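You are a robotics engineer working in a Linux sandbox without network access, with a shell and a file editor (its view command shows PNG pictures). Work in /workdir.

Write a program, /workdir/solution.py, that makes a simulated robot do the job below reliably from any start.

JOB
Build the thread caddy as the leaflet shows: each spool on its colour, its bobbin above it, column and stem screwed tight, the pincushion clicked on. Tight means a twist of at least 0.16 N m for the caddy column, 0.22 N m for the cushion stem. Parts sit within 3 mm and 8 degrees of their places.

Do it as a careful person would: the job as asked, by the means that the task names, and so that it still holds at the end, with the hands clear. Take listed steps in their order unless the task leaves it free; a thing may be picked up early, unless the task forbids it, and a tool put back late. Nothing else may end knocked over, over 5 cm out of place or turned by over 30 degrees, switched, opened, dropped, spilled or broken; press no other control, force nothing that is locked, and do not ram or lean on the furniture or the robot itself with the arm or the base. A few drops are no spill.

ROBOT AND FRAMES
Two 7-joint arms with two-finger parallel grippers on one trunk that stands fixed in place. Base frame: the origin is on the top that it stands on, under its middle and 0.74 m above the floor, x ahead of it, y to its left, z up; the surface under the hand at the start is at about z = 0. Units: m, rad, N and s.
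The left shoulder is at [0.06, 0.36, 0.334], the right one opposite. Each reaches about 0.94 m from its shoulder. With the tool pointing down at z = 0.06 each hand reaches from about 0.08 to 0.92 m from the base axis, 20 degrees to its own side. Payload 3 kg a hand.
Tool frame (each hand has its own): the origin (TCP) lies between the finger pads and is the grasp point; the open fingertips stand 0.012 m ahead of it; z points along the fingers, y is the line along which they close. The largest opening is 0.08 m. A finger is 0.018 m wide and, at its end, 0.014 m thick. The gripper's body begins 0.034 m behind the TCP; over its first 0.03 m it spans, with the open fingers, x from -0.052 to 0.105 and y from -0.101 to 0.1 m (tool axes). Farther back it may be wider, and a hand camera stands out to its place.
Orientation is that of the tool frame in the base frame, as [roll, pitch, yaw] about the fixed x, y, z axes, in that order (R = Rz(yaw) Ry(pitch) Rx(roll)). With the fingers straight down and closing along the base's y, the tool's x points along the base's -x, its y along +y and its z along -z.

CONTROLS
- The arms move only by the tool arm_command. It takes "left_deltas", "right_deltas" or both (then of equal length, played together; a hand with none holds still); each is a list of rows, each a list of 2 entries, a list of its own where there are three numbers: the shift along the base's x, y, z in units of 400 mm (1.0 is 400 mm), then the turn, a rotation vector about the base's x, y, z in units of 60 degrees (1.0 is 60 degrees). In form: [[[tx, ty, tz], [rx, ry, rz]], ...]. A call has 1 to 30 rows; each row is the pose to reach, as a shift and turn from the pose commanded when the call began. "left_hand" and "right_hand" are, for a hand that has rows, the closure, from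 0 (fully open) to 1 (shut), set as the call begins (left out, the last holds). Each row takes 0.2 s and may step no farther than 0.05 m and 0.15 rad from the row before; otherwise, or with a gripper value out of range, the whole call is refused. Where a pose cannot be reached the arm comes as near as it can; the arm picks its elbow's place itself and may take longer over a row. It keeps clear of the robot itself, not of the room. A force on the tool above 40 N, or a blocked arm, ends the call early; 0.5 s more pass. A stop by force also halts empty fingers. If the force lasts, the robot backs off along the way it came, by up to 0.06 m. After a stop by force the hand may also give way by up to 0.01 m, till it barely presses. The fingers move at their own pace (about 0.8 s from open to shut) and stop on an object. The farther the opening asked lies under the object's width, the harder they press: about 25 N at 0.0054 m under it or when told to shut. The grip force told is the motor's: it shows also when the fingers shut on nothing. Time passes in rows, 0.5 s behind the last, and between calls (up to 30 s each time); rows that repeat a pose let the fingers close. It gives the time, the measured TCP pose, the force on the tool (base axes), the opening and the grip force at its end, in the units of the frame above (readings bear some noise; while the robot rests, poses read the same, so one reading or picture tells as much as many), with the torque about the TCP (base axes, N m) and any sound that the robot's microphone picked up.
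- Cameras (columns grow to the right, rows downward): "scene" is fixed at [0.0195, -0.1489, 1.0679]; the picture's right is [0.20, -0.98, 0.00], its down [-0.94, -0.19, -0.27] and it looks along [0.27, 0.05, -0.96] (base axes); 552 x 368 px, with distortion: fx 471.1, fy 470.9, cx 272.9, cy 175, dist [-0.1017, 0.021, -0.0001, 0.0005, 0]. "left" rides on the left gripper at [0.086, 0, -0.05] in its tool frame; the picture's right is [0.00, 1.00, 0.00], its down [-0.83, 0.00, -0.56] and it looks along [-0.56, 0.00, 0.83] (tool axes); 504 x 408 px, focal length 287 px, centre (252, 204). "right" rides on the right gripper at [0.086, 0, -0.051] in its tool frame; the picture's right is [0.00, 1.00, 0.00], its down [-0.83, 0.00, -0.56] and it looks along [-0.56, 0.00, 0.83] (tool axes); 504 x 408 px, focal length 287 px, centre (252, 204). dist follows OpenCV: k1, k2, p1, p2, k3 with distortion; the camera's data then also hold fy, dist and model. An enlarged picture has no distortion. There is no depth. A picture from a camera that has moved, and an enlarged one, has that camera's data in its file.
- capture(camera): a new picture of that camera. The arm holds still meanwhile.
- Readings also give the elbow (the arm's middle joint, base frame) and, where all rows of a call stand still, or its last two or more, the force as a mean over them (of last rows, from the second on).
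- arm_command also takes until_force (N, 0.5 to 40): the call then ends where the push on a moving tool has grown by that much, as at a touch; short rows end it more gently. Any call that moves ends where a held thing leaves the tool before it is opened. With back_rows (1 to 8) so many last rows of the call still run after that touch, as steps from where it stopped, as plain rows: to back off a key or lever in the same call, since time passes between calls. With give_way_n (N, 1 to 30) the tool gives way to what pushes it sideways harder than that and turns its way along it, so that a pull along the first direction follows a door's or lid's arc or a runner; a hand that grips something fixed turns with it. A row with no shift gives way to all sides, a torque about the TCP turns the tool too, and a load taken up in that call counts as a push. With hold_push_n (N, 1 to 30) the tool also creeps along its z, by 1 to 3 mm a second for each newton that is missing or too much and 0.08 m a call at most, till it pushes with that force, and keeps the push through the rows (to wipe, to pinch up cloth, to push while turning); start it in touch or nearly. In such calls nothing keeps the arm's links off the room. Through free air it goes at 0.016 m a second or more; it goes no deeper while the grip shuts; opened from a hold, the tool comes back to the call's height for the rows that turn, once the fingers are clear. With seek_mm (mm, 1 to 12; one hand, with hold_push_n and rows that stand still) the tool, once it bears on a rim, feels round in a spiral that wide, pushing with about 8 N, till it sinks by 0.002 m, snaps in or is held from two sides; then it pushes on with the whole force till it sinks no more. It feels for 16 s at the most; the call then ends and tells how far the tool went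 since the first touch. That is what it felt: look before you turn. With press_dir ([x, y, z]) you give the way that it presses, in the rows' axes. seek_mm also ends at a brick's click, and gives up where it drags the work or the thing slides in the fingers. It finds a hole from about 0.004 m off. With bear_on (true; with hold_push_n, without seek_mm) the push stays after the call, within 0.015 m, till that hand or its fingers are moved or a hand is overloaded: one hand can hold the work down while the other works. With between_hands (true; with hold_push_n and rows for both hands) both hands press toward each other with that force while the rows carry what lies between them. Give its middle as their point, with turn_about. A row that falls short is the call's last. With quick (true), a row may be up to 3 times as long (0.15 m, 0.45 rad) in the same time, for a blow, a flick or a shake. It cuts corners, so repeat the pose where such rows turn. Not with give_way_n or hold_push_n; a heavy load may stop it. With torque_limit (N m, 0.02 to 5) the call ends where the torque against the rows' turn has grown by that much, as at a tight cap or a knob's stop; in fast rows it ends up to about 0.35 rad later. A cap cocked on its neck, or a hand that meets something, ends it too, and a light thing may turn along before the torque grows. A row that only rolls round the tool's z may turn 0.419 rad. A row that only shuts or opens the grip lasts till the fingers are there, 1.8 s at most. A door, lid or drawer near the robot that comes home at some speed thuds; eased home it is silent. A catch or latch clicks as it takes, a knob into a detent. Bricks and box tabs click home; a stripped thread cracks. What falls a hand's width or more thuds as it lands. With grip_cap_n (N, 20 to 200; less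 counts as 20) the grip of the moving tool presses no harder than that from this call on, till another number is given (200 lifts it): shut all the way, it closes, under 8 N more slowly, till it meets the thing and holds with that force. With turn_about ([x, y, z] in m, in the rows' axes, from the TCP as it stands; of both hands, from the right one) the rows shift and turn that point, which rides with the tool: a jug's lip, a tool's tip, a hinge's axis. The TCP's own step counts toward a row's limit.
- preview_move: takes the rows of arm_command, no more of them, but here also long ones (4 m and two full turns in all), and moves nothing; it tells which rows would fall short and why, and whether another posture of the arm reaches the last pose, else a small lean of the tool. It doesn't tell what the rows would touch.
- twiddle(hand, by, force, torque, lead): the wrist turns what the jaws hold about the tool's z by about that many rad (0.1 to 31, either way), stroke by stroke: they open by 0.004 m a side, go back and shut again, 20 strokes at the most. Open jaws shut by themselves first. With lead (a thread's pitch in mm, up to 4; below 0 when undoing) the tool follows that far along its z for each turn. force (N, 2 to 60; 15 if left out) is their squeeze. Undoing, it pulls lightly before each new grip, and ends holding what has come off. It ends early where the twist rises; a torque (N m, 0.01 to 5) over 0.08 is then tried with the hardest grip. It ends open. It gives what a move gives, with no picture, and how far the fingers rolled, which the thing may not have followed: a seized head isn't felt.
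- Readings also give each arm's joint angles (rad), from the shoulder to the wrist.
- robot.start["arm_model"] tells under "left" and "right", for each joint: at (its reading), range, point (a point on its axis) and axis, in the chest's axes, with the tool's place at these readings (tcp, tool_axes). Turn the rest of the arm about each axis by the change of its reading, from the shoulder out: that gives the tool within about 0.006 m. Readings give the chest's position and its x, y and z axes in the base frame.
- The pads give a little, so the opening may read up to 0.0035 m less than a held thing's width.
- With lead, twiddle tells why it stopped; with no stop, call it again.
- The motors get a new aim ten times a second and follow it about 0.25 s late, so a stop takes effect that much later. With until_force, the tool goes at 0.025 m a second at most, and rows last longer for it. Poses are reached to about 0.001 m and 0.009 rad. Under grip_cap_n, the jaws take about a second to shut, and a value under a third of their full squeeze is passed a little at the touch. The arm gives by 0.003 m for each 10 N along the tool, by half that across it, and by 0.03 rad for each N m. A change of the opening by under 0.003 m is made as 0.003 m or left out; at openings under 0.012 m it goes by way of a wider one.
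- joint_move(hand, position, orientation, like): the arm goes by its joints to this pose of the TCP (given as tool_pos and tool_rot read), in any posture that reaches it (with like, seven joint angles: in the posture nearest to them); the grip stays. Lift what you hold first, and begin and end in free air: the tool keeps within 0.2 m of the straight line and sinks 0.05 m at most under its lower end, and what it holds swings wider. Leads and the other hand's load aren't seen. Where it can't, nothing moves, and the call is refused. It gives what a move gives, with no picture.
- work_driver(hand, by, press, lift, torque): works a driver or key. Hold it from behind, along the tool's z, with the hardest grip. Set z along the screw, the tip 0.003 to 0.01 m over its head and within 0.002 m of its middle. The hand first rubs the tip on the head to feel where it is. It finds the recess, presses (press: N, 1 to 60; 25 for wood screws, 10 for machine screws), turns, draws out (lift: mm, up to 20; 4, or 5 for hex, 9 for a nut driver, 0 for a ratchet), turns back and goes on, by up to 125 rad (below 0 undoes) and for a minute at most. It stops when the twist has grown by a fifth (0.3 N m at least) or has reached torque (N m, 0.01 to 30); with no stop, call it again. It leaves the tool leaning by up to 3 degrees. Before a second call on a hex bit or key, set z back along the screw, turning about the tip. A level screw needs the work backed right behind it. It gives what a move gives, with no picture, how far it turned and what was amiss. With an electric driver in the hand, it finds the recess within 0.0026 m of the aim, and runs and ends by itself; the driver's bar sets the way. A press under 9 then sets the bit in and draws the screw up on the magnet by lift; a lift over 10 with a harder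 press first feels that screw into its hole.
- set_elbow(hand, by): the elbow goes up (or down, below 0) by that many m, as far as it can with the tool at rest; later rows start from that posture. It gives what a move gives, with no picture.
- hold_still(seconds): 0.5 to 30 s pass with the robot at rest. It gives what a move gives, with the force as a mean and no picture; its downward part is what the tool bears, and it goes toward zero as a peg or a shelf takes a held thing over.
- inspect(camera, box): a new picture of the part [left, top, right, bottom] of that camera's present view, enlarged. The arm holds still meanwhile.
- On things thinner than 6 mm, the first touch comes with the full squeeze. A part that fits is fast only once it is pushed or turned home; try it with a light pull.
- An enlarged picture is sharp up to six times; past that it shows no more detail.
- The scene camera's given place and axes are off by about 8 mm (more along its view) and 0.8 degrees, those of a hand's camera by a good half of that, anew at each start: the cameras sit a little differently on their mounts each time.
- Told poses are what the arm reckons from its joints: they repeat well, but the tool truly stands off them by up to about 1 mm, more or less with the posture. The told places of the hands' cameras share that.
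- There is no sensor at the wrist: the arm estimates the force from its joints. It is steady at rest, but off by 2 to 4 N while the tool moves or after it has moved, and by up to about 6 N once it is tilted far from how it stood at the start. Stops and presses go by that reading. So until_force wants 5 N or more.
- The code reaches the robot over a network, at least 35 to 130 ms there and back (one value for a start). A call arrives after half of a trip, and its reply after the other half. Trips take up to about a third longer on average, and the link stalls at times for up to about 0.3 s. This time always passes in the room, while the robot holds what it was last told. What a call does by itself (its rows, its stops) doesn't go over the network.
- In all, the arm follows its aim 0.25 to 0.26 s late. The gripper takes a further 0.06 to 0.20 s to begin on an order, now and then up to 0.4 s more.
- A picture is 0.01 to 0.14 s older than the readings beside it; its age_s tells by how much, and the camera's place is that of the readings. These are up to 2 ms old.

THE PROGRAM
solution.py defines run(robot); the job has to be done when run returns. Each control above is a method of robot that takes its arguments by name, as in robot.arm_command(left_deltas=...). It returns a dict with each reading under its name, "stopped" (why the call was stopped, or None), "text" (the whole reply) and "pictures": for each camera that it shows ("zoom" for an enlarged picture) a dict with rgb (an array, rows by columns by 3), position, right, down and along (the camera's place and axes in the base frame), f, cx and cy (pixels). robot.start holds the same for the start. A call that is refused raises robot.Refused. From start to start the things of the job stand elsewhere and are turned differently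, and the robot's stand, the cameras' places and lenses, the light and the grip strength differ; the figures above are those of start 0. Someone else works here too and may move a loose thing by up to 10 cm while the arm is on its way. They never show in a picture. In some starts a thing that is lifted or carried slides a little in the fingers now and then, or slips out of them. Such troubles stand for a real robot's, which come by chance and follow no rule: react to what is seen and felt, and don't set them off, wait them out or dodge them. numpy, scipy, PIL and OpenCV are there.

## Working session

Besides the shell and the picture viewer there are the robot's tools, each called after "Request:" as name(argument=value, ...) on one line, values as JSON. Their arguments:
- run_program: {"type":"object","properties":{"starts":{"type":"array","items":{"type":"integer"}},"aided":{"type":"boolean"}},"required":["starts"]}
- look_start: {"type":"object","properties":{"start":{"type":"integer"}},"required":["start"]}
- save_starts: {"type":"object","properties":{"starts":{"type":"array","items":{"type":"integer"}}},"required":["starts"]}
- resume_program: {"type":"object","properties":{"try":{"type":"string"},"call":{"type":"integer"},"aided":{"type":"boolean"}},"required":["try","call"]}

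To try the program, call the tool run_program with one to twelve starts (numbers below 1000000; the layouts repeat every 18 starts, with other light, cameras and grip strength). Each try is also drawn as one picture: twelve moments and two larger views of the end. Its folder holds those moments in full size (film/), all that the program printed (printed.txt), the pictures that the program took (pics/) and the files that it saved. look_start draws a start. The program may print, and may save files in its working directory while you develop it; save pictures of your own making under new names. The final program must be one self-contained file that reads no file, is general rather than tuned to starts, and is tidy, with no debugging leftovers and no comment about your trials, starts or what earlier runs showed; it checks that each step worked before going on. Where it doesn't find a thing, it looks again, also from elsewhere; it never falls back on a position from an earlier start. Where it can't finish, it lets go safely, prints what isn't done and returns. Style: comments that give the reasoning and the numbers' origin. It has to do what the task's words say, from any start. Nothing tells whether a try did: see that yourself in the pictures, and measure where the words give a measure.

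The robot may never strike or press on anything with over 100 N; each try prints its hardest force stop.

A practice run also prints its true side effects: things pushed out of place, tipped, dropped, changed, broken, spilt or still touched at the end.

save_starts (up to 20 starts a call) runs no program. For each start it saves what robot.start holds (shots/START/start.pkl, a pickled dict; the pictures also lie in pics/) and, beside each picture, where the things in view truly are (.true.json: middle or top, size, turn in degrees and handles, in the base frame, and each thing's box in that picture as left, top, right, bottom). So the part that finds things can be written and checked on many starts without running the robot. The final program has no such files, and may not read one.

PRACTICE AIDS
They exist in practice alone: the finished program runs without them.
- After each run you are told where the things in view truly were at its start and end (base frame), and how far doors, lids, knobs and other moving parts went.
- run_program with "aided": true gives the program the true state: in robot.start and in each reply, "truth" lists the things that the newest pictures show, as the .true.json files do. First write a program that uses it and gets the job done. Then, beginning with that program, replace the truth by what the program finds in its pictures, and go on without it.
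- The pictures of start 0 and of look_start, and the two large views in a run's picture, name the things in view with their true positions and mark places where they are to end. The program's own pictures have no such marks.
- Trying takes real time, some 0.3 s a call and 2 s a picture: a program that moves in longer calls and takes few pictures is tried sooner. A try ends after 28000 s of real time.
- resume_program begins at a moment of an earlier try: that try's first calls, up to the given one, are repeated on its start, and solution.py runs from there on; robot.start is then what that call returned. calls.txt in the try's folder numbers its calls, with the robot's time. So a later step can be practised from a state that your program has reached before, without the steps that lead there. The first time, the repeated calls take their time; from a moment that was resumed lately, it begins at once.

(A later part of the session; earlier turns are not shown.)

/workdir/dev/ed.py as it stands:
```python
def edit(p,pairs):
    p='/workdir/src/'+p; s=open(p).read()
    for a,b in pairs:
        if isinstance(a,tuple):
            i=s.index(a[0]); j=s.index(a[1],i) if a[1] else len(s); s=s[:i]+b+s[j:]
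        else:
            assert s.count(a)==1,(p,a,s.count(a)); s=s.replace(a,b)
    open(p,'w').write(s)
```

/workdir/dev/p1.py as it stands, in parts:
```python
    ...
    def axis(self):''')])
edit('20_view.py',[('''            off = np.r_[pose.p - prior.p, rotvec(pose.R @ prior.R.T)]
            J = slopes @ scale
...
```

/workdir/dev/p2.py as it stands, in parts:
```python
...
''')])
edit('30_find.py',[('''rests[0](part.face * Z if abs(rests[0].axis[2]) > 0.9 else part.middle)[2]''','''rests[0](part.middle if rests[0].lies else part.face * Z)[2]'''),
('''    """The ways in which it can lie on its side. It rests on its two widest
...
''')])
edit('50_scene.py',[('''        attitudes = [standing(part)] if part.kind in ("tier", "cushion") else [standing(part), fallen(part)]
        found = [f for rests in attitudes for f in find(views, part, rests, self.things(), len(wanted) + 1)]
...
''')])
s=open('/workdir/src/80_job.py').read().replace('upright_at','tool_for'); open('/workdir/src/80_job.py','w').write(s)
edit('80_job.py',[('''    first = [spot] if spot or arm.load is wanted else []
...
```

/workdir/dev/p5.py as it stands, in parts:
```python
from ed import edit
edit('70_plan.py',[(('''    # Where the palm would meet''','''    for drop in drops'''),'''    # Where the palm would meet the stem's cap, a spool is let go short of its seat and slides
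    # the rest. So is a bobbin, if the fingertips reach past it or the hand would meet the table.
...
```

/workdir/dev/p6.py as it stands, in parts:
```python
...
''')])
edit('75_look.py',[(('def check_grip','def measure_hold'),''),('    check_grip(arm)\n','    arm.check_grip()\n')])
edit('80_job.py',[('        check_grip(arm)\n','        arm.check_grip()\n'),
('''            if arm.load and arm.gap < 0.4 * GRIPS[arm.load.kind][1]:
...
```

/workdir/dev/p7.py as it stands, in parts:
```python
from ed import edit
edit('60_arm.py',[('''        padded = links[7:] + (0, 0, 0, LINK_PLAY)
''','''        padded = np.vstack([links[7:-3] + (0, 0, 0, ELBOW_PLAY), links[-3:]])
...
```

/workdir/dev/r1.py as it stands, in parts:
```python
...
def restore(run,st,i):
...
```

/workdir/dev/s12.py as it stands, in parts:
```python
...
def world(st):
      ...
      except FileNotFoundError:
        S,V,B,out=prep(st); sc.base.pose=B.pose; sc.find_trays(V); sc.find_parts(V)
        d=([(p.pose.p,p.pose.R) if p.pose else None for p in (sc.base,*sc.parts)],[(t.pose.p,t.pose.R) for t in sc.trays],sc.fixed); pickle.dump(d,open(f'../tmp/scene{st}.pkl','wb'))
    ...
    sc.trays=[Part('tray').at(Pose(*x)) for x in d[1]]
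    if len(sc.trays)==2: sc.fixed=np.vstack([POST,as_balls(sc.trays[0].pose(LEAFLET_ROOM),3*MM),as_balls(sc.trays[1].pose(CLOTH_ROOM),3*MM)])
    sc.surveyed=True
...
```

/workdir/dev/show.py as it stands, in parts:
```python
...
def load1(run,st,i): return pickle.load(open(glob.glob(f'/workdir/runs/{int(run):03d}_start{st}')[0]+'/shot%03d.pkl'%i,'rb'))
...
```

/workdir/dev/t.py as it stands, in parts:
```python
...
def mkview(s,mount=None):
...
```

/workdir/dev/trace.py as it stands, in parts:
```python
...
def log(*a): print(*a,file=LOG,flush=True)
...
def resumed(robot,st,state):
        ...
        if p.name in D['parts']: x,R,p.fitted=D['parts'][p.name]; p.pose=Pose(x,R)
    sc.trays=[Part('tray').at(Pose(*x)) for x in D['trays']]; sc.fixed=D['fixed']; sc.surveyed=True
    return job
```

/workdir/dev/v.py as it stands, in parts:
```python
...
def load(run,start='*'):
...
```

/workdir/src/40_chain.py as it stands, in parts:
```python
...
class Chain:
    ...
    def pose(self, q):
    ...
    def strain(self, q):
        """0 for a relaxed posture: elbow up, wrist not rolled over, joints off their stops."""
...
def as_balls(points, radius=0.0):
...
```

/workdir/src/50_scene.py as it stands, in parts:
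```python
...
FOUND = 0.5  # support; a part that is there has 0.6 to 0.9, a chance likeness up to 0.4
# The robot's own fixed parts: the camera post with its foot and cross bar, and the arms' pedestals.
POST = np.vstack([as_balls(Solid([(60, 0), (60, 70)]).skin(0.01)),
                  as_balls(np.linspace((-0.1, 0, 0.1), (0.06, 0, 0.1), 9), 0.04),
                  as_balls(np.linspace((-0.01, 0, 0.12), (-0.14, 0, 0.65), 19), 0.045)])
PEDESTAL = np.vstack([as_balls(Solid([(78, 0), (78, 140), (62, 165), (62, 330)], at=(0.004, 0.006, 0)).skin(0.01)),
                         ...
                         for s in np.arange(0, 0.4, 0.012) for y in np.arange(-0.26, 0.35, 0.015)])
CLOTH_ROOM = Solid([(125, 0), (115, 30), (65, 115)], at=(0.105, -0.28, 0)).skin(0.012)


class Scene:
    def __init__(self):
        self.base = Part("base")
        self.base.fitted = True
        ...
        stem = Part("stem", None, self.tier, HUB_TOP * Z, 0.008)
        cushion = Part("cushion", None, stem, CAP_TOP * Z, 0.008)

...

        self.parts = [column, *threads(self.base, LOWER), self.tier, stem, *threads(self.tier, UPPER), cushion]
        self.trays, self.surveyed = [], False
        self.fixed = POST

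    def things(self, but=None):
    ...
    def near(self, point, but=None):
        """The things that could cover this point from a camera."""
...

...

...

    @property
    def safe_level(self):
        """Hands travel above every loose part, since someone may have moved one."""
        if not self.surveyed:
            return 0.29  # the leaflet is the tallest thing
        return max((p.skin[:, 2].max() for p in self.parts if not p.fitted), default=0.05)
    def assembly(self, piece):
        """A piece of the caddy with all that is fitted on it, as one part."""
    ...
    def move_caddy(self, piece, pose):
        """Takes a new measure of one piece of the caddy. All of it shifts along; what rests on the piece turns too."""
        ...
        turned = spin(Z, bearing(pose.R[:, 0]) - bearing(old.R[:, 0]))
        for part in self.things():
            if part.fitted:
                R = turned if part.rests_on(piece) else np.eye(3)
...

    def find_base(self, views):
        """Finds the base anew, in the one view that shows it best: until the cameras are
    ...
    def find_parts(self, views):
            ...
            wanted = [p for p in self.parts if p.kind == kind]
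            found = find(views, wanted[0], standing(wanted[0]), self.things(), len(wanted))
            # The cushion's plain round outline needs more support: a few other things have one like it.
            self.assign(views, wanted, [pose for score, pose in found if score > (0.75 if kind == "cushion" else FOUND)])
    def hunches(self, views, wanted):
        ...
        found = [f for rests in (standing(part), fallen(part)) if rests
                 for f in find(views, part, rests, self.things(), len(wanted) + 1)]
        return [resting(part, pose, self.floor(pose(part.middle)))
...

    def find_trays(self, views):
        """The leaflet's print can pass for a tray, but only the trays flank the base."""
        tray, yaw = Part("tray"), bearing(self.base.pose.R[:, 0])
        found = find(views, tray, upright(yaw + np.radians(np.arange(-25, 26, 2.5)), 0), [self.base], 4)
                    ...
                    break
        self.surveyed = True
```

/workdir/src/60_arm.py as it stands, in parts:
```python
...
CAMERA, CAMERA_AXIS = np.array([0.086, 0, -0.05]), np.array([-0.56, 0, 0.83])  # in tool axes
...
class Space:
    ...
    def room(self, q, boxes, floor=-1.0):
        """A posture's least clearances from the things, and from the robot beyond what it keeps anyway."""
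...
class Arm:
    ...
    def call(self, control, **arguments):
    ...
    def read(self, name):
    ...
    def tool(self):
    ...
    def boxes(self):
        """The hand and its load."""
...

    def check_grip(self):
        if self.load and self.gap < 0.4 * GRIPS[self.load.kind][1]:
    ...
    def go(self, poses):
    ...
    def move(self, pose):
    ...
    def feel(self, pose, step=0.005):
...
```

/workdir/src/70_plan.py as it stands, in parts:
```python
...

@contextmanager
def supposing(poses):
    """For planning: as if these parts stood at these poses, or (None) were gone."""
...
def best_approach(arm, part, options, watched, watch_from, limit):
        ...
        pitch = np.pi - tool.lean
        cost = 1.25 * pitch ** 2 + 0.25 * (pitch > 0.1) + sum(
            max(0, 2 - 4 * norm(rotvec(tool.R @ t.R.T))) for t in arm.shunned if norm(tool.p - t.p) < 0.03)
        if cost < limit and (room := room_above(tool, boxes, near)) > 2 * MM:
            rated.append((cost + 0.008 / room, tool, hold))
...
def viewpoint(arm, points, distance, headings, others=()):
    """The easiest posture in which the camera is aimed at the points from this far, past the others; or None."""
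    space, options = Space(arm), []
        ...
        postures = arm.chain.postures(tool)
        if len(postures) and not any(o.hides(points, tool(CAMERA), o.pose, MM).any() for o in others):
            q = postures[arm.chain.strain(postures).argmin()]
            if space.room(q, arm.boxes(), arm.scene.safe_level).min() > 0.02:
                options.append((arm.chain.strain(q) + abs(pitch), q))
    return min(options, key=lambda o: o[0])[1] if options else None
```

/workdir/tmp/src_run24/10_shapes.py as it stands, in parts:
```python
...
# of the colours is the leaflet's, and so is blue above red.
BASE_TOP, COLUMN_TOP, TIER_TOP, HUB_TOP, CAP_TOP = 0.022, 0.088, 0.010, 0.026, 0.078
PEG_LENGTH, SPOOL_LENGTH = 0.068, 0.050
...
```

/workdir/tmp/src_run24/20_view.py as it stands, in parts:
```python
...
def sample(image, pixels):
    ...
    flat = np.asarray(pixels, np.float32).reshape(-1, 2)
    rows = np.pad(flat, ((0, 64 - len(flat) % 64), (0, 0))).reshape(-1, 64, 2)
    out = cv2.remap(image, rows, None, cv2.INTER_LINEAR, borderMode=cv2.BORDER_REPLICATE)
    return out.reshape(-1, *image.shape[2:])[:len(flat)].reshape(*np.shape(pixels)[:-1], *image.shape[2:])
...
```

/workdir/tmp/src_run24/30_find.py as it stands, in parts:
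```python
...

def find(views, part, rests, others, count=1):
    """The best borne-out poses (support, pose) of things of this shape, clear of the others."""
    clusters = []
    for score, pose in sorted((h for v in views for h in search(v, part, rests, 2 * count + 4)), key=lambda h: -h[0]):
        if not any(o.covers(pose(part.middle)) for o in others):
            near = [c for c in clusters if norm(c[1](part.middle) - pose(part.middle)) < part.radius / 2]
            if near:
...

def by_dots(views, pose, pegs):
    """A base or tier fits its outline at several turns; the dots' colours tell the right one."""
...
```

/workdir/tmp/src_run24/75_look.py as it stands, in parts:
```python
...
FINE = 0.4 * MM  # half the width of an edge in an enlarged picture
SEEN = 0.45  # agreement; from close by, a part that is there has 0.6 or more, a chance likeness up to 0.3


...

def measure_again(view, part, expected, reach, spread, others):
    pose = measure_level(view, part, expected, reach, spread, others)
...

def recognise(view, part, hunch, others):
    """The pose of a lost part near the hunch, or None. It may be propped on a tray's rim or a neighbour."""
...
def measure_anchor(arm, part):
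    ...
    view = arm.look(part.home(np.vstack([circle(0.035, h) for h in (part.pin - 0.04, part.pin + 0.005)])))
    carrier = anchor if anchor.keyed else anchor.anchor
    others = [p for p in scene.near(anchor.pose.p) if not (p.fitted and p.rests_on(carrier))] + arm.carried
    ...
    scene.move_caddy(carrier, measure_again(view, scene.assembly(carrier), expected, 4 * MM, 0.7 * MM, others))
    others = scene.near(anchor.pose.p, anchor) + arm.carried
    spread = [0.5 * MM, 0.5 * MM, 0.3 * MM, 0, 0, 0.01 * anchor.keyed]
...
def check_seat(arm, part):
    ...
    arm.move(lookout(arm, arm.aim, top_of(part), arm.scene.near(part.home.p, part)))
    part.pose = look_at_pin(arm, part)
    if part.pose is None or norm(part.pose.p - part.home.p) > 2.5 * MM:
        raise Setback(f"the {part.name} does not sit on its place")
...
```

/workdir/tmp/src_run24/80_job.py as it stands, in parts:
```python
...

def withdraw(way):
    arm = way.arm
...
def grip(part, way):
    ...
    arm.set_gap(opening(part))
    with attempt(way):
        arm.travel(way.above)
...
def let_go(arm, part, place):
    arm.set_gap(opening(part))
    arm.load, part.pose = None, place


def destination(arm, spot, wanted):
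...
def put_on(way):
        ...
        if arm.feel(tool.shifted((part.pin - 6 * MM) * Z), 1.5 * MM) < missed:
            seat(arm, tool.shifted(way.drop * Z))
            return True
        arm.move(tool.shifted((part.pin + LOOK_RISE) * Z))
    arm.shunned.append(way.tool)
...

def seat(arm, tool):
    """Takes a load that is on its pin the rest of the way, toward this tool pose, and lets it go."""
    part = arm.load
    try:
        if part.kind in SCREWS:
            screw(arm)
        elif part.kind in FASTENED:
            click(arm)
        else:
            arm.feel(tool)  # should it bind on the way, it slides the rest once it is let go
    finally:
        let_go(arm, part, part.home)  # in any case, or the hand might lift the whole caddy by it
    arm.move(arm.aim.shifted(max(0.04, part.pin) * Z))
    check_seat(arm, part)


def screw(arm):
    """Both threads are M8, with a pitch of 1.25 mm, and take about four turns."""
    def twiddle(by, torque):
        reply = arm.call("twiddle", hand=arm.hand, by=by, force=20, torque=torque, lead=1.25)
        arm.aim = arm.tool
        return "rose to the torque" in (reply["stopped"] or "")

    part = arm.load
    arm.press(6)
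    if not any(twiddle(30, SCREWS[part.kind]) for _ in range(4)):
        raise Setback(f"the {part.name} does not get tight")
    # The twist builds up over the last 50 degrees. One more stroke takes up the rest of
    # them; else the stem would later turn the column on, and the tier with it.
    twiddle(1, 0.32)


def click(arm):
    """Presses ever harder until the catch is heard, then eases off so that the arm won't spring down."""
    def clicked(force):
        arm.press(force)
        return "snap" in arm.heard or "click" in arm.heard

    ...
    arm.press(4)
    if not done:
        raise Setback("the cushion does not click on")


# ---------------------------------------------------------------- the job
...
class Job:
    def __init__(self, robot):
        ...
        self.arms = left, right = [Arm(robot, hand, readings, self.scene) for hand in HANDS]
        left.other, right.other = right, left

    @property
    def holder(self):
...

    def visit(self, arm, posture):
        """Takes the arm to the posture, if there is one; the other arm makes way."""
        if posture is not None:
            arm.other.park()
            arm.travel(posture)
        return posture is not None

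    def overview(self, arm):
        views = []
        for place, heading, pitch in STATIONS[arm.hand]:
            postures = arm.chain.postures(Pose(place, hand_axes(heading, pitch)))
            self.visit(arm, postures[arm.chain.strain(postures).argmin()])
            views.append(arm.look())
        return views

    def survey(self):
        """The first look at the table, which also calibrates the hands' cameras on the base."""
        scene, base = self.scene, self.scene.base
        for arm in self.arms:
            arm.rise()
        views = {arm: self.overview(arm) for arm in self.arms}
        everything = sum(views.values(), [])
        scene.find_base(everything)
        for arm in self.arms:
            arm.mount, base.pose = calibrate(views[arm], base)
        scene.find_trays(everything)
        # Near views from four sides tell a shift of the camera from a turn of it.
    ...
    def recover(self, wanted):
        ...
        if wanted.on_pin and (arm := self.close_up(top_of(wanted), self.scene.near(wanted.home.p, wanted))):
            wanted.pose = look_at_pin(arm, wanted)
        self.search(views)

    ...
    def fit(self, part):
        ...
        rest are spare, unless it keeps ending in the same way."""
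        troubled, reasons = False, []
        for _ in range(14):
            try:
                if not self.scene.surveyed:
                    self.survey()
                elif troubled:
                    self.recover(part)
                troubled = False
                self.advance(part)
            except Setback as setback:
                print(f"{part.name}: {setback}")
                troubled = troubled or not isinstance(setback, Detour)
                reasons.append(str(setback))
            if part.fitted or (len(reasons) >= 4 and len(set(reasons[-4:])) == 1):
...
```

```bash
cd /workdir/dev; python - <<'E'
from show import *
for st in (12,13,15):
    n=len(glob.glob(f'../runs/024_start{st}/shot*.pkl'))
    for i in range(n-7,n):
        s=load1(24,st,i); print(st,i,[(t['name'],t['centre'],t['size']) for t in s['truth'] if 'silk' not in t['name']], s['scene']['stem'][0]*1000)
E
tail -32 ../runs/024_start13/log.txt | cut -c1-160
```

```text
12 151 [('caddy tier', [0.299, 0.092, 0.149], [0.128, 0.128, 0.078])] [297.89  93.56 135.77]
12 152 [('caddy tier', [0.299, 0.092, 0.149], [0.128, 0.128, 0.078])] [297.89  93.56 135.77]
12 153 [('caddy tier', [0.299, 0.092, 0.149], [0.128, 0.128, 0.078])] [297.89  93.56 135.77]
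12 154 [('caddy tier', [0.299, 0.092, 0.149], [0.128, 0.128, 0.078])] [297.89  93.56 135.77]
12 155 [('caddy tier', [0.299, 0.092, 0.149], [0.128, 0.128, 0.078])] [297.89  93.56 135.77]
12 156 [('caddy tier', [0.299, 0.092, 0.149], [0.128, 0.128, 0.078])] [297.89  93.56 135.77]
12 157 [('caddy tier', [0.299, 0.092, 0.149], [0.128, 0.128, 0.078])] [299.06  92.3  135.43]
13 149 [('caddy tier', [0.288, 0.001, 0.149], [0.128, 0.128, 0.078])] [287.74   1.95 136.4 ]
13 150 [('caddy tier', [0.288, 0.001, 0.149], [0.128, 0.128, 0.078])] [287.74   1.95 136.4 ]
13 151 [('caddy tier', [0.288, 0.001, 0.149], [0.128, 0.128, 0.078])] [287.74   1.95 136.4 ]
13 152 [('caddy tier', [0.288, 0.001, 0.149], [0.128, 0.128, 0.078])] [287.74   1.95 136.4 ]
13 153 [('caddy tier', [0.288, 0.001, 0.149], [0.128, 0.128, 0.078])] [287.74   1.95 136.4 ]
13 154 [('caddy tier', [0.288, 0.001, 0.149], [0.128, 0.128, 0.078])] [287.74   1.95 136.4 ]
13 155 [('caddy tier', [0.288, 0.002, 0.149], [0.128, 0.128, 0.078])] [287.65   2.6  135.63]
15 163 [('caddy tier', [0.329, 0.143, 0.149], [0.128, 0.128, 0.078])] [329.4  142.98 136.07]
15 164 [('caddy tier', [0.329, 0.143, 0.149], [0.128, 0.128, 0.078])] [329.4  142.98 136.07]
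15 165 [('caddy tier', [0.329, 0.143, 0.149], [0.128, 0.128, 0.078])] [329.4  142.98 136.07]
15 166 [('caddy tier', [0.329, 0.143, 0.149], [0.128, 0.128, 0.078])] [329.4  142.98 136.07]
15 167 [('caddy tier', [0.329, 0.143, 0.149], [0.128, 0.128, 0.078])] [329.4  142.98 136.07]
15 168 [('caddy tier', [0.329, 0.143, 0.149], [0.128, 0.128, 0.078])] [329.4  142.98 136.07]
15 169 [('caddy tier', [0.329, 0.143, 0.149], [0.128, 0.128, 0.078])] [328.92 142.66 136.25]
  c686 t1128 r arm_c  -> [426.9 270.1  70.7] gap 47.8 F[-1.  -0.5 -0.2] g42  
  shot 151 f 398
  HOLD 0.80 [0.29 -0.02 16.60 | sw 0.3 side -0.2]
  DEST None r 0.34 hd  110 p -0.01 d0
  c688 t1131 r joint  -> [373.2 160.  212.7] gap 47.8 F[ 0.4 -0.8  0.3] g43  
  c689 t1133 r joint  -> [287.6   1.7 264. ] gap 47.8 F[-0.7 -0.5  1. ] g42  
  shot 152 f 393
  HOLD 0.92 [0.12 -0.52 17.04 | sw 0.5 side -0.3]
  LOOKOUT [-10.    17.32   0.  ]
  c692 t1134 r arm_c  -> [276.9  19.4 264.7] gap 47.8 F[ 0.3 -1.7 -0.1] g41  
  shot 153 f 396
  HOLD 0.92 [-0.06 -0.23 17.82 | sw -0.0 side -0.2]
  shot 154 f 532
  ANCHOR 0.70 [287.6 2.6 135.6 | ax 0.0 0.0 | yaw -1.3]
  c695 t1138 r arm_c  -> [287.4   1.8 264.2] gap 47.8 F[ 0.2 -0.6  2.9] g42  
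  c697 t1139 r arm_c  -> [287.7   2.5 243.2] gap 47.8 F[-0.1 -0.8  2.4] g42  
  c698 t1141 r arm_c {'until_force': 7} -> [287.5   2.1 233.6] gap 47.8 F[0.6 0.1 1.5] g42  
  FEEL left 0.2
  c699 t1143 r arm_c {'hold_push_n': 12} -> [287.5   2.9 233.8] gap 47.8 F[-1.4 -3.3 11.1] g42  
  c700 t1146 r arm_c {'hold_push_n': 18} -> [287.5   3.  233.7] gap 47.8 F[-3.2 -6.1 18.3] g42  
  c701 t1148 r arm_c {'hold_push_n': 24} -> [287.2   2.8 232.5] gap 47.8 F[-5.2 -8.5 25.5] g42  
     TEXT heard: snap
  c702 t1151 r arm_c {'hold_push_n': 4} -> [287.    2.6 232.6] gap 47.8 F[-0.5 -0.8  4.1] g42  
  c703 t1152 r arm_c {'right_hand': 0.26249999999999996} -> [287.3   2.5 231.4] gap 58.6 F[0.  0.9 1. ] g0  
  c704 t1153 r arm_c  -> [287.9   1.9 271.7] gap 58.6 F[-0.7 -0.9  0.6] g0  
  c705 t1154 r arm_c  -> [287.8   1.9 271.3] gap 58.6 F[-0.8 -0.9  0.7] g0  
  shot 155 f 540
  SEAT 0.91 [-0.14 -0.49  1.65] [287.6 2.6 213.6 | ax 0.0 0.0 | yaw -1.3]
  c707 t1154 r arm_c  -> [287.8   1.9 271.3] gap 58.6 F[-0.9 -0.9  0.6] g0  
  c708 t1156 r joint  -> [ 532.6 -191.8  450.6] gap 58.6 F[ 1.2 -1.7  1.6] g0  
  c709 t1158 r joint  -> [ 530.9 -560.6  597.6] gap 58.6 F[ 0.4 -2.1  1.1] g0  
  c710 t1161 r joint  -> [ 247.8 -790.5  712.6] gap 58.6 F[ 0.7 -1.1  1.5] g0  
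```

```bash
cd /workdir/dev; cat > m3.py <<'E'
from r1 import *
import re
run,st=int(sys.argv[1]),int(sys.argv[2])
txt=open(f'../runs/{run:03d}_start{st}/log.txt').read()
rng=np.random.default_rng(0)
for sec in txt.split('====  ')[1:]:
    name=sec.split('\n')[0]
    for i in re.findall(r'shot (\d+) f \d+\n  ANCHOR',sec):
        i=int(i); sc,arms,a=restore(run,st,i); s=load1(run,st,i); view=mkview(s,s['mount'])
        part=next(p for p in sc.parts if p.name==name); carrier=part.anchor
        while not carrier.keyed: carrier=carrier.anchor
        others=[p for p in sc.near(carrier.pose.p) if not (p.fitted and p.rests_on(carrier))]+a.carried
        W=sc.assembly(carrier); true=measure_level(view,W,carrier.pose,.004,.0007,others); out=f'{name:14} {agreement(view,W,true,others):.2f}'
        for d in (6,9):
            e=true.shifted(d*MM*toward(rng.uniform(0,7)))
            p=measure_level(view,W,e,.004,.0007,others); out+=f' | {d}: {agreement(view,W,p,others):.2f} err {norm(p.p-true.p)*1000:.1f}'
        t=time.time(); p=measure_level(view,W,e,.012,.0007,others); out+=f' | wide {agreement(view,W,p,others):.2f} err {norm(p.p-true.p)*1000:.1f} {time.time()-t:.1f}s'
        print(out,flush=True)
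E
OMP_NUM_THREADS=1 timeout 550 python m3.py 24 13
```

```text
column         0.89 | 6: 0.44 err 2.4 | 9: 0.21 err 7.4 | wide 0.89 err 0.1 2.0sTraceback (most recent call last):
  File "/workdir/dev/m3.py", line 17, in <module>
    t=time.time(); p=measure_level(view,W,e,.012,.0007,others); out+=f' | wide {agreement(view,W,p,others):.2f} err {norm(p.p-true.p)*1000:.1f} {time.time()-t:.1f}s'
                     ~~~~~~~~~~~~~^^^^^^^^^^^^^^^^^^^^^^^^^^^^
  File "<string>", line 1544, in measure_level
  File "<string>", line 507, in measure
  File "<string>", line 449, in evidence
  File "<string>", line 410, in sample
cv2.error: OpenCV(4.12.0) /io/opencv/modules/imgproc/src/imgwarp.cpp:1713: error: (-215:Assertion failed) dst.cols < SHRT_MAX && dst.rows < SHRT_MAX && src.cols < SHRT_MAX && src.rows < SHRT_MAX in function 'remap'
```

```bash
cd /workdir/dev; python - <<'E'
from ed import edit
edit('20_view.py',[('''    rows = np.pad(flat, ((0, 64 - len(flat) % 64), (0, 0))).reshape(-1, 64, 2)
''','''    width = int(np.sqrt(len(flat))) + 1  # remap takes no more than 32767 rows or columns
    rows = np.pad(flat, ((0, width - len(flat) % width), (0, 0))).reshape(-1, width, 2)
''')])
E
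OMP_NUM_THREADS=1 timeout 550 python m3.py 24 13
```

```text
column         0.89 | 6: 0.44 err 2.4 | 9: 0.21 err 7.4 | wide 0.89 err 0.1 2.2s
teal spool     0.79 | 6: 0.57 err 2.1 | 9: 0.43 err 5.2 | wide 0.79 err 0.0 3.6s
green spool    0.76 | 6: 0.72 err 0.5 | 9: 0.31 err 5.9 | wide 0.76 err 0.0 4.0s
yellow spool   0.84 | 6: 0.56 err 1.7 | 9: 0.42 err 5.9 | wide 0.84 err 0.1 7.8s
orange spool   0.85 | 6: 0.66 err 1.3 | 9: 0.26 err 4.9 | wide 0.85 err 0.1 4.0s
red spool      0.80 | 6: 0.51 err 1.2 | 9: 0.21 err 7.5 | wide 0.79 err 0.1 4.8s
teal bobbin    0.70 | 6: 0.53 err 2.2 | 9: 0.45 err 5.1 | wide 0.70 err 0.0 5.3s
green bobbin   0.72 | 6: 0.51 err 2.2 | 9: 0.31 err 4.8 | wide 0.73 err 0.3 6.5s
yellow bobbin  0.68 | 6: 0.47 err 3.1 | 9: 0.42 err 7.4 | wide 0.69 err 0.1 6.1s
orange bobbin  0.79 | 6: 0.50 err 4.2 | 9: 0.48 err 5.1 | wide 0.79 err 0.1 6.8s
red bobbin     0.77 | 6: 0.34 err 3.9 | 9: 0.22 err 4.1 | wide 0.76 err 0.1 6.6s
tier           0.71 | 6: 0.35 err 2.6 | 9: 0.21 err 7.2 | wide 0.72 err 0.1 5.3s
stem           0.86 | 6: 0.67 err 0.9 | 9: 0.33 err 6.2 | wide 0.86 err 0.0 2.6s
pink spool     0.82 | 6: 0.75 err 1.2 | 9: 0.24 err 4.0 | wide 0.81 err 0.2 2.3s
purple spool   0.75 | 6: 0.39 err 3.2 | 9: 0.22 err 10.4 | wide 0.75 err 0.1 2.5s
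blue spool     0.74 | 6: 0.49 err 1.8 | 9: 0.18 err 7.2 | wide 0.86 err 0.5 2.9s
pink bobbin    0.75 | 6: 0.63 err 2.0 | 9: 0.30 err 5.0 | wide 0.74 err 0.1 7.1s
purple bobbin  0.62 | 6: 0.42 err 1.8 | 9: 0.05 err 13.0 | wide 0.62 err 0.0 2.9s
blue bobbin    0.74 | 6: 0.45 err 2.2 | 9: 0.36 err 5.1 | wide 0.74 err 0.2 7.5s
cushion        0.70 | 6: 0.33 err 2.7 | 9: 0.25 err 3.8 | wide 0.70 err 0.2 6.9s
```

```bash
cd /workdir/dev; cp -r ../src ../tmp/src_run26; python - <<'E'
from ed import edit
edit('30_find.py',[('''def find(views, part, rests, others, count=1):
    """The best borne-out poses (support, pose) of things of this shape, clear of the others."""''',
'''def find(views, part, rests, others, count=1, possible=lambda point: True):
    """The best borne-out poses (support, pose) of things of this shape, at possible places clear of the others."""'''),
('''        if not any(o.covers(pose(part.middle)) for o in others):
            near =''','''        if possible(pose(part.middle)) and not any(o.covers(pose(part.middle)) for o in others):
            near =''')])
edit('50_scene.py',[
('''# The robot's own fixed parts: the camera post with its foot and cross bar, and the arms' pedestals.''',
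 '''# The robot's own fixed parts: its post with foot, cross bar and head, and the arms' pedestals.'''),
('''(-0.14, 0, 0.65), 19), 0.045)])''','''(-0.14, 0, 0.65), 19), 0.045),
                  as_balls(np.linspace((-0.2, 0, 0.75), (-0.05, 0, 0.85), 3), 0.13)])'''),
('''at=(0.105, -0.28, 0)).skin(0.012)
''','''at=(0.105, -0.28, 0)).skin(0.012)
# In the axes of the base as it is laid out: the table's corners, and beyond its
# far edge the room of a counter with machines that are up to 0.35 m high.
TABLE = np.array([(-0.45, -0.68), (0.46, 0.58)])
COUNTER_ROOM = np.array(list(itertools.product((0.6, 0.75, 0.9), np.arange(-1.0, 0.7, 0.08), (0.05, 0.22))))
'''),
('''        cushion = Part("cushion", None, stem, CAP_TOP * Z, 0.008)''','''        cushion = Part("cushion", None, stem, CUSHION_SEAT * Z, 0.0065)'''),
('''        self.trays, self.surveyed = [], False
        self.fixed = POST
''','''        self.trays, self.fixed = [], POST
        self.table = None  # the base's pose in the first survey, from which the table is reckoned
'''),
('''    @property
    def safe_level(self):
        """Hands travel above every loose part, since someone may have moved one."""
        if not self.surveyed:
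''','''    def in_the_open(self, point):
        """Whether the point is on the table, with nothing fixed around or above it."""
        at = self.table.local(point)[:2]
        covered = norm((self.fixed[:, :3] - point)[:, :2]) < self.fixed[:, 3] + 8 * MM
        return np.all(at > TABLE[0]) and np.all(at < TABLE[1]) and not covered.any()

    @property
    def top_disc(self):
        return self.tier if self.tier.fitted else self.base

    @property
    def safe_level(self):
        """Hands travel above every loose part, since someone may have moved one."""
        if not self.table:
'''),
(('    def find_base(self, views):','        for part in self.things():\n            if not (part.fitted or part.on_pin)'),
'''    def find_caddy(self, views):
        """Finds the caddy by its top disc, in the one view that shows it best: until the cameras are
        calibrated, views don't agree. If spools hide the dots, it is taken to have turned the least."""
        disc = self.top_disc
        disc.pose = disc.pose or Pose(0 * Z)
        pegs, whole = UPPER if disc is self.tier else LOWER, self.assembly(disc)
        turns = np.arange(-1, 1, 0.08) * np.pi / len(pegs)
        rests = upright(bearing(disc.pose.R[:, 0]) + turns, disc.pose.p[2])
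        _, pose, view = max(((*f, v) for v in views for f in find([v], whole, rests[::2], [])),
                            key=lambda f: f[0], default=(0, disc.pose, views[0]))
        pose = max((Pose(pose.p, rest.R) for rest in rests), key=lambda p: agreement(view, whole, p))
        score, pose = confirm([view], whole, pose, [])
        if score < FOUND:
            raise Setback(f"the {disc.name} is not to be seen")
        if not any(p.fitted and p.colour and p.anchor is disc for p in self.parts):
            pose = by_dots([view], pose, pegs)
        self.move_caddy(disc, Pose(at_height(pose.p, disc.pose.p[2]), pose.R))

    def check(self, views):
        """Measures the caddy and the loose parts again, and forgets the places of those that are gone."""
        disc = self.top_disc
        score, pose = confirm(views, self.assembly(disc), disc.pose, [p for p in self.things() if not p.fitted])
        if score > FOUND:
            self.move_caddy(disc, Pose(at_height(pose.p, disc.pose.p[2]), pose.R))
        else:
            self.find_caddy(views)
'''),
('''self.things(), len(wanted) + 1)]''','''self.things(), len(wanted) + 1, self.in_the_open)]'''),
('''self.things(), len(wanted))
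''','''self.things(), len(wanted), self.in_the_open)
'''),
('''    def find_trays(self, views):
        """The leaflet's print can pass for a tray, but only the trays flank the base."""
''','''    def find_surroundings(self, views):
        """Finds the trays and fences off what stands around them. The leaflet's
        print can pass for a tray, but only the trays flank the base."""
        self.table = self.base.pose
        self.fixed = np.vstack([POST, as_balls(self.table(COUNTER_ROOM), 0.15)])
'''),
('''                    break
        self.surveyed = True
''','''                    break
'''),
])
edit('10_shapes.py',[('HUB_TOP, CAP_TOP = 0.022, 0.088, 0.010, 0.026, 0.078','HUB_TOP, CUSHION_SEAT = 0.022, 0.088, 0.010, 0.026, 0.0795')])
edit('75_look.py',[
(('def measure_again(','def recognise('),''),
('''    part.pose = None
    part.pose = measure_again(view, part, expected, reach, 0.5 * MM, arm.scene.near(expected.p))
''','''    others = arm.scene.near(expected.p, part)
    part.pose = measure_level(view, part, expected, reach, 0.5 * MM, others)
    if agreement(view, part, part.pose, others) < SEEN:
        part.pose = None
        raise Setback(f"the {part.name} is not where it was")
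'''),
(('    carrier = anchor if anchor.keyed','    others = scene.near(anchor.pose.p, anchor) + arm.carried'),
'''    disc = scene.top_disc
    whole = scene.assembly(disc)
    others = [p for p in scene.near(anchor.pose.p) if not (p.fitted and p.rests_on(disc))] + arm.carried
    for reach in (0.004, 0.012):
        # Its true height is known, but the arm's reckoning of it may be off by some 0.7 mm.
        pose = measure_level(view, whole, disc.pose.shifted(-scene.base.pose.p[2] * Z), reach, 0.7 * MM, others)
        if (score := agreement(view, whole, pose, others)) > SURE:
            break
    if score < SEEN:
        raise Setback(f"the {disc.name} is not where it was")
    scene.move_caddy(disc, pose)
'''),
('''> 0.7:
            break''','''> SURE:
            break'''),
('''SEEN = 0.45  # agreement; from close by, a part that is there has 0.6 or more, a chance likeness up to 0.3
''','''# Agreement from close by: a part that is there has 0.6 to 0.95, a chance likeness
# up to 0.3, and a fit that has locked on some of the wrong edges up to 0.67.
SEEN, SURE = 0.45, 0.69
'''),
])
edit('70_plan.py',[
('''        if len(postures) and not any(o.hides(points, tool(CAMERA), o.pose, MM).any() for o in others):
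            q = postures[arm.chain.strain(postures).argmin()]
            if space.room(q, arm.boxes(), arm.scene.safe_level).min() > 0.02:
                options.append((arm.chain.strain(q) + abs(pitch), q))
    return min(options, key=lambda o: o[0])[1] if options else None
''','''        if len(postures) and not any(o.hides(points, tool(CAMERA), o.pose, MM).any() for o in others):
            q = postures[arm.chain.strain(postures).argmin()]
            if tool.p[0] > arm.chain.shoulder[0] and space.room(q, arm.boxes(), arm.scene.safe_level).min() > 0.02:
                options.append((arm.chain.strain(q) + abs(pitch) + arm.misgiving(tool), q))
    cost, q = min(options, key=lambda o: o[0], default=(np.inf, None))
    return q if cost < 2 else None
'''),
('''        cost = 1.25 * pitch ** 2 + 0.25 * (pitch > 0.1) + sum(
            max(0, 2 - 4 * norm(rotvec(tool.R @ t.R.T))) for t in arm.shunned if norm(tool.p - t.p) < 0.03)
''','''        cost = 1.25 * pitch ** 2 + 0.25 * (pitch > 0.1) + arm.misgiving(tool)
'''),
('''"""The easiest posture in which the camera is aimed at the points from this far, past the others; or None."""''',
 '''"""An easy posture in which the camera is aimed at the points from this far, past the others; or None."""'''),
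])
edit('60_arm.py',[('''    def check_grip(self):''','''    def misgiving(self, tool):
        """A cost of up to 2 for each time that it failed at a tool pose like this one."""
        return sum(max(0, 2 - 4 * norm(rotvec(tool.R @ t.R.T))) for t in self.shunned if norm(tool.p - t.p) < 0.03)

    @contextmanager
    def attempt(self, tool):
        """If the way to this tool pose ends in a setback, the pose is shunned from then on."""
        self.shunned.append(tool)
        yield
        self.shunned.pop()

    def check_grip(self):''')])
s=open('/workdir/src/80_job.py').read()
s=s.replace('with attempt(way):','with arm.attempt(way.tool):')
open('/workdir/src/80_job.py','w').write(s)
edit('80_job.py',[
(('@contextmanager\ndef attempt(way):','def withdraw('),''),
('''            seat(arm, tool.shifted(way.drop * Z))
            return True
''','''            if part.kind in SCREWS and not in_line(arm.hold):
                let_go(arm, part, Pose((arm.tool * arm.hold).p))  # it stands on its stud, to be gripped anew
            else:
                seat(arm, tool.shifted(way.drop * Z))
            return True
'''),
(('def seat(arm, tool):','def click(arm):'),
'''def seat(arm, tool):
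    """Takes a load that is on its pin the rest of the way, toward this tool pose, and lets it go.
    Unless it was felt or heard to go all the way home, a look has to show that."""
    part = arm.load
    try:
        if part.kind in FASTENED:
            part.fitted = screw(arm) if part.kind in SCREWS else click(arm)
        else:
            arm.feel(tool)  # should it bind on the way, it slides the rest once it is let go
    finally:
        let_go(arm, part, part.home)  # in any case, or the hand might lift the whole caddy by it
    arm.move(arm.aim.shifted(max(0.04, part.pin) * Z))
    if not part.fitted:
        check_seat(arm, part)


def screw(arm):
    """Screws the load tight, and tells whether that took all the turns of its thread.
    Both threads are M8, with a pitch of 1.25 mm, and are tight after 25 rad."""
    def twiddle(by, torque, force):
        reply = arm.call("twiddle", hand=arm.hand, by=by, force=force, torque=torque, lead=1.25)
        arm.aim = arm.tool
        rolled.append(reply["fingers rolled"])
        return "rose to the torque" in (reply["stopped"] or "")

    part, rolled = arm.load, []
    arm.press(6)
    if not any(twiddle(30, SCREWS[part.kind], 20) for _ in range(4)):
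        raise Setback(f"the {part.name} does not get tight")
    # The twist builds up over the last 50 degrees. One more stroke takes up the rest of them; else
    # the stem would later turn the column on, and the tier with it. The slim column needs the
    # hardest grip for that. On the stem's wide cap that grip would turn the whole caddy.
    twiddle(2, 0.32, 60 if part.kind == "column" else 20)
    return 24 < sum(rolled) < 28


'''),
('''    if not done:
        raise Setback("the cushion does not click on")
''','''    if not done:
        raise Setback("the cushion does not click on")
    return True
'''),
('''        left.other, right.other = right, left
''','''        left.other, right.other = right, left
        self.troubled = False  # whether things may no longer be as they were last seen
'''),
(('    def visit(self, arm, posture):','    def survey(self):'),
'''    def visit(self, arm, posture):
        """Takes the arm to the posture, if there is one, and tells whether it got there. The other arm makes way."""
        if posture is None:
            return False
        arm.other.park()
        try:
            with arm.attempt(arm.chain.pose(posture)):
                arm.travel(posture)
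        except Detour:
            return False
        return True

    def overview(self, arm):
        views = []
        for place, heading, pitch in STATIONS[arm.hand]:
            postures = arm.chain.postures(Pose(place, hand_axes(heading, pitch)))
            if self.visit(arm, postures[arm.chain.strain(postures).argmin()]):
                views.append(arm.look())
        return views or [arm.look()]

'''),
('scene.find_base(everything)','scene.find_caddy(everything)'),
('scene.find_trays(everything)','scene.find_surroundings(everything)'),
('''            wanted.pose = look_at_pin(arm, wanted)
''','''            measure_anchor(arm, wanted)
            wanted.pose = look_at_pin(arm, wanted)
'''),
('''        troubled, reasons = False, []
''','''        reasons = []
'''),
('''                if not self.scene.surveyed:
                    self.survey()
                elif troubled:
                    self.recover(part)
                troubled = False
''','''                if not self.scene.table:
                    self.survey()
                elif self.troubled:
                    self.recover(part)
                self.troubled = False
'''),
('''                troubled = troubled or not isinstance(setback, Detour)
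''','''                self.troubled |= not isinstance(setback, Detour)
'''),
])
edit('75_look.py',[('''    part.pose = look_at_pin(arm, part)
    if part.pose is None or''','''    if part.kind in FASTENED:  # the work on it may have pushed the caddy along
        measure_anchor(arm, part)
    part.pose = look_at_pin(arm, part)
    if part.pose is None or''')])
E
sed -i 's/sc.find_trays(V)/sc.find_surroundings(V)/; s/sc.surveyed=True/sc.table=sc.base.pose/; s/sc.fixed=np.vstack(\[POST,as_balls(sc.trays/sc.fixed=np.vstack([POST,as_balls(sc.base.pose(COUNTER_ROOM),.15),as_balls(sc.trays/' s12.py trace.py; grep -n "surveyed\|find_trays\|find_base\|measure_again\|CAP_TOP" *.py ../src/*.py | cut -c1-100
```

```text
p1.py:38:    part.pose = measure_again(view, part, expected, reach, 0.5 * MM, arm.scene.near(expecte
```

```bash
cd /workdir/dev; python - <<'E'
from ed import edit
edit('80_job.py',[(('def screw(arm):','def click(arm):'),
'''def screw(arm):
    """Screws the load tight, and tells whether that took all the turns of its thread.
    Both threads are M8, with a pitch of 1.25 mm, and are tight after 25 rad."""
    def twiddle(by, torque, force):
        reply = arm.call("twiddle", hand=arm.hand, by=by, force=force, torque=torque, lead=1.25)
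        arm.aim = arm.tool
        rolled.append(reply.get("fingers rolled", 0))
        return "rose to the torque" in (reply["stopped"] or "")

    part, rolled = arm.load, []
    arm.press(6)
    # The twist builds up over the last 50 degrees. One more stroke takes up the rest of them; else
    # the stem would later turn the column on, and the tier with it. The slim column needs the
    # hardest grip for that, and may slip even so. On the stem that grip would turn the whole caddy.
    tight, firm = SCREWS[part.kind], 60 if part.kind == "column" else 20
    if not any(twiddle(30, tight, 20) and (twiddle(1, 0.32, firm) or twiddle(6, tight, firm)) for _ in range(4)):
        raise Setback(f"the {part.name} does not get tight")
    return 24 < sum(rolled) < 28


''')])
E
cat > m4.py <<'E'
from r1 import *
import re
rng=np.random.default_rng(0)
for run,st in eval(sys.argv[1]):
    txt=open(f'../runs/{run:03d}_start{st}/log.txt').read()
    V=[mkview(load1(run,st,i),np.zeros(6)) for i in range(8)]
    sc=Scene(); t=time.time(); sc.find_caddy(V); D=pickle.load(open(f'../runs/{run:03d}_start{st}/state.pkl','rb')); B=Pose(*D['parts']['base'][:2])
    print(run,st,'survey',B.way_to(sc.base.pose)[[0,1,5]]*[1000,1000,57.3],f'{time.time()-t:.1f}s')
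    for sec in txt.split('  RECOVER\n')[1:][:int(sys.argv[2])]:
        idx=[int(i) for i in re.findall(r'shot (\d+) f 2[89]\d\n',sec)][:8]
        if len(idx)<8: continue
        sc,arms,a=restore(run,st,idx[0]); V=[mkview(s,s['mount']) for s in (load1(run,st,i) for i in idx)]
        sc.check(V); d=sc.top_disc; true=d.pose
        sc.move_caddy(d,true.nudged(np.r_[0.08*toward(rng.uniform(0,7)),0,0,rng.uniform(-.5,.5)])); t=time.time()
        try: sc.check(V)
        except Setback as e: print('  ',e)
        print('   ',d.name,sum(p.fitted for p in sc.parts),true.way_to(d.pose)[[0,1,5]]*[1000,1000,57.3],f'{time.time()-t:.1f}s',flush=True)
E
grep -c RECOVER ../runs/*/log.txt | grep -v ":0"; OMP_NUM_THREADS=1 timeout 550 python m4.py "[(24,15),(24,9),(24,12),(24,13),(25,22),(25,20),(17,18),(17,5),(17,20)]" 2
```

```text
../runs/015_start18/log.txt:11
../runs/015_start20/log.txt:12
../runs/015_start22/log.txt:18
../runs/015_start26/log.txt:15
../runs/017_start18/log.txt:6
../runs/017_start20/log.txt:9
../runs/017_start22/log.txt:7
../runs/017_start5/log.txt:10
../runs/021_start22/log.txt:1
../runs/022_start22/log.txt:4
../runs/023_start22/log.txt:3
../runs/024_start15/log.txt:1
../runs/024_start9/log.txt:3
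../runs/025_start15/log.txt:13
../runs/025_start18/log.txt:6
../runs/025_start20/log.txt:6
../runs/025_start22/log.txt:4
../runs/025_start27/log.txt:8
../runs/025_start31/log.txt:13
24 15 survey [-1.17 -1.68  0.  ] 3.8s
    base 2 [ 0.11 -1.48  0.43] 7.1s
24 9 survey [-0.59  3.91 -0.16] 3.9s
    base 8 [-0.08  0.22  0.08] 15.2s
    base 8 [-0.01 -0.32 -0.08] 14.6s
24 12 survey [-1.72 -1.96  0.06] 3.6s
24 13 survey [-0.84 -2.21 -0.48] 3.7s
25 22 survey [-3.75  1.64  0.17] 3.7s
    base 0 [  0.68  -0.55 -72.03] 5.2s
    tier 2 [-0.01 -0.03  0.14] 3.7s
25 20 survey [ 2.35  3.14 -0.61] 3.7s
    base 0 [-0.14  0.73  0.02] 5.5s
    tier 2 [ 2.51 -3.5  -0.25] 4.1s
17 18 survey [ 0.09 -1.33 -0.29] 3.6s
    tier 15 [-0.03  0.6   0.06] 6.0sTraceback (most recent call last):
  File "/workdir/dev/m4.py", line 13, in <module>
    sc.check(V); d=sc.top_disc; true=d.pose
    ~~~~~~~~^^^
  File "<string>", line 923, in check
  File "<string>", line 911, in find_caddy
t.Setback: the tier is not to be seen
```

```bash
cd /workdir/dev; cat > m5.py <<'E'
from r1 import *
import re
run,st=25,22
txt=open(f'../runs/{run:03d}_start{st}/log.txt').read()
sec=txt.split('  RECOVER\n')[1]
idx=[int(i) for i in re.findall(r'shot (\d+) f 2[89]\d\n',sec)][:8]
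sc,arms,a=restore(run,st,idx[0]); V=[mkview(s,s['mount']) for s in (load1(run,st,i) for i in idx)]
def mis(views,pose,pegs=LOWER):
    tints = [tint(views, pose(at + circle(8 * MM, 0)), Z) for at in pegs.values()]
    return np.array([np.trace(unlike(np.roll(tints, -k, 0), pegs)) for k in range(len(pegs))])
for v in V: print(agreement(v,sc.base,sc.base.pose),mis([v],sc.base.pose))
print(mis(V,sc.base.pose))
for f in sorted(glob.glob('../runs/*/state.pkl'))[5:]:
    run,st=int(f[8:11]),int(f.split('start')[1].split('/')[0])
    if run==22: continue
    D=pickle.load(open(f,'rb')); B=Pose(*D['parts']['base'][:2]).shifted([.003,-.003,0]); T=Pose(*D['parts']['tier'][:2])
    V=[mkview(load1(run,st,i),np.zeros(6)) for i in range(8)]
    print(run,st,mis(V,B),mis(V,T,UPPER),[int(mis([v],B).argmin()) for v in V])
E
OMP_NUM_THREADS=1 timeout 550 python m5.py
```

```text
0.6778950939831542 [ 0.02  6.61 11.75 11.77  6.66]
0.7529959101570555 [3.8  7.03 8.77 8.15 2.88]
0.6546684587131242 [ 0.08  6.3  11.58 11.71  6.74]
0.666918131143232 [ 0.01  6.44 11.65 11.78  6.74]
0.0 [5. 5. 5. 5. 5.]
0.7141469113975236 [3.73 6.89 8.65 8.12 2.92]
0.6965661713141054 [ 0.05  6.4  11.31 11.6   6.62]
0.0 [5. 5. 5. 5. 5.]
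[ 0.03  6.36 11.62 11.77  6.73]
15 18 [ 0.07  6.23 11.43 11.63  7.22] [0.01 5.4  5.36] [0, 0, 0, 0, 0, 0, 0, 0]
15 20 [ 0.04  6.47 11.54 11.67  6.97] [0.02 5.28 5.49] [0, 0, 0, 0, 0, 0, 0, 0]
15 22 [ 0.24  5.54 10.59 10.92  7.27] [0.02 5.68 5.23] [0, 0, 4, 0, 0, 0, 0, 0]
15 26 [ 0.11  5.91 10.89 11.04  6.95] [0.02 5.83 5.34] [0, 0, 0, 0, 0, 0, 0, 0]
17 18 [ 0.06  6.27 11.52 11.72  7.14] [0.01 5.31 5.41] [0, 0, 0, 0, 0, 0, 0, 0]
17 20 [ 0.03  6.52 11.6  11.72  6.9 ] [0.02 5.29 5.45] [0, 0, 0, 0, 0, 0, 0, 0]
17 22 [ 0.24  5.57 10.61 10.91  7.32] [0.02 5.66 5.27] [0, 0, 4, 0, 0, 0, 0, 0]
17 5 [ 0.11  6.08 11.13 11.19  7.23] [0.01 5.25 5.58] [1, 0, 0, 0, 0, 0, 0, 0]
24 12 [ 0.24  5.55 10.48 10.88  7.19] [0.35 6.68 4.61] [1, 0, 0, 0, 0, 0, 0, 0]
24 13 [ 0.1   5.99 11.05 11.17  6.99] [0.   5.61 5.48] [0, 0, 0, 0, 4, 0, 0, 0]
24 15 [ 0.17  5.73 10.81 11.17  7.35] [0.11 6.08 5.03] [0, 0, 0, 0, 0, 0, 0, 0]
24 9 [ 0.02  6.4  11.59 11.77  6.93] [0.02 5.29 5.23] [0, 0, 0, 0, 4, 0, 0, 0]
25 15 [ 0.2   5.66 10.74 11.09  7.41] [0.1  6.12 5.06] [0, 0, 0, 0, 0, 4, 0, 0]
25 18 [ 0.05  6.25 11.47 11.69  7.14] [0.01 5.35 5.47] [0, 0, 0, 0, 0, 0, 0, 0]
25 20 [ 0.03  6.55 11.63 11.75  6.89] [0.02 5.3  5.49] [0, 0, 0, 0, 0, 0, 0, 0]
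25 22 [ 0.24  5.55 10.58 10.92  7.26] [0.02 5.69 5.29] [0, 0, 0, 0, 0, 0, 0, 0]
25 27 [ 0.05  6.19 11.33 11.46  7.09] [0.03 5.68 5.16] [0, 0, 0, 0, 0, 0, 0, 0]
25 31 [ 0.02  6.49 11.63 11.62  6.81] [0.01 5.46 5.27] [0, 0, 0, 0, 0, 0, 0, 0]
```

```bash
cd /workdir/dev; python - <<'E'
from ed import edit
edit('50_scene.py',[('by_dots([view], pose, pegs)','by_dots(views, pose, pegs)'),
('''        _, pose, view = max(((*f, v) for v in views for f in find([v], whole, rests[::2], [])),
                            key=lambda f: f[0], default=(0, disc.pose, views[0]))
''','''        found = [(score * view.shows(pose(disc.skin)).mean(), pose, view)
                 for view in views for score, pose in find([view], whole, rests[::2], [])]
        _, pose, view = max(found, key=lambda f: f[0], default=(0, disc.pose, views[0]))
''')])
s=open('m4.py').read()
s=s.replace("        sc.check(V); d=sc","        try: sc.check(V)\n        except Setback as e: print('  first',e); continue\n        d=sc")
open('m4.py','w').write(s)
E
OMP_NUM_THREADS=1 timeout 550 python m4.py "[(25,22),(25,20),(17,18),(17,5),(17,20),(17,22)]" 3 & OMP_NUM_THREADS=1 timeout 550 python m4.py "[(24,15),(24,9),(24,12),(24,13),(25,15),(25,31),(15,26),(15,20)]" 2 > ../tmp/o.txt; wait; cat ../tmp/o.txt
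```

```text
25 22 survey [-3.75  1.64  0.17] 3.8s
    base 0 [ 0.67 -0.49 -0.09] 5.4s
    tier 2 [-3.36  2.24 -0.66] 3.8s
    tier 2 [-1.26 -0.21  0.07] 3.7s
25 20 survey [ 3.1   0.53 -0.31] 3.5s
    base 0 [-0.21  0.28  0.1 ] 5.3s
    tier 2 [-0.76 -0.13  0.12] 4.1s
    tier 2 [0.01 0.01 0.01] 4.1s
17 18 survey [ 0.09 -1.33 -0.29] 3.6s
    tier 15 [-0.09 -0.63 -0.38] 5.8s
  first the tier is not to be seen
  first the tier is not to be seen
17 5 survey [-3.87 -1.04  0.32] 3.7s
  first the tier is not to be seen
  first the tier is not to be seen
  first the tier is not to be seen
17 20 survey [-0.24  1.51 -0.26] 3.6s
  first the tier is not to be seen
  first the tier is not to be seen
  first the tier is not to be seen
17 22 survey [-3.76  1.93  0.09] 3.6s
    base 4 [-0.26 -0.11  0.34] 9.3s
    tier 15 [-0.09 -0.03 -0.3 ] 5.8s
    tier 18 [-1.46  1.29 -1.95] 9.0s
24 15 survey [-1.17 -1.68  0.  ] 3.7s
    base 2 [-0.13 -0.38  0.37] 7.0s
24 9 survey [-1.67  3.81 -0.25] 3.9s
    base 8 [-0.08  0.22  0.08] 14.8s
    base 8 [-0.01 -0.32 -0.08] 14.3s
24 12 survey [-1.72 -1.96  0.06] 3.6s
24 13 survey [-0.88 -1.12  0.09] 3.7s
25 15 survey [-1.2  -1.37  0.01] 3.6s
    tier 2 [ 0.03 -0.01  0.04] 3.9s
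    tier 2 [ 0.01 -0.03 -0.01] 4.1s
25 31 survey [-0.93  4.77  0.1 ] 3.6s
    tier 2 [ 0.13  0.06 -0.05] 4.3s
    tier 2 [-0.03 -0.03 -0.01] 4.3s
15 26 survey [3.69 0.78 0.22] 3.7s
    tier 13 [ 0.35 -0.12 -0.55] 4.0s
    tier 14 [-0.25 -0.21  0.03] 4.7s
15 20 survey [-0.49  1.88 -0.16] 3.7s
    base 5 [-0.07  0.25 -0.29] 10.8s
    base 8 [-0.11  0.02 -0.06] 14.3s
```

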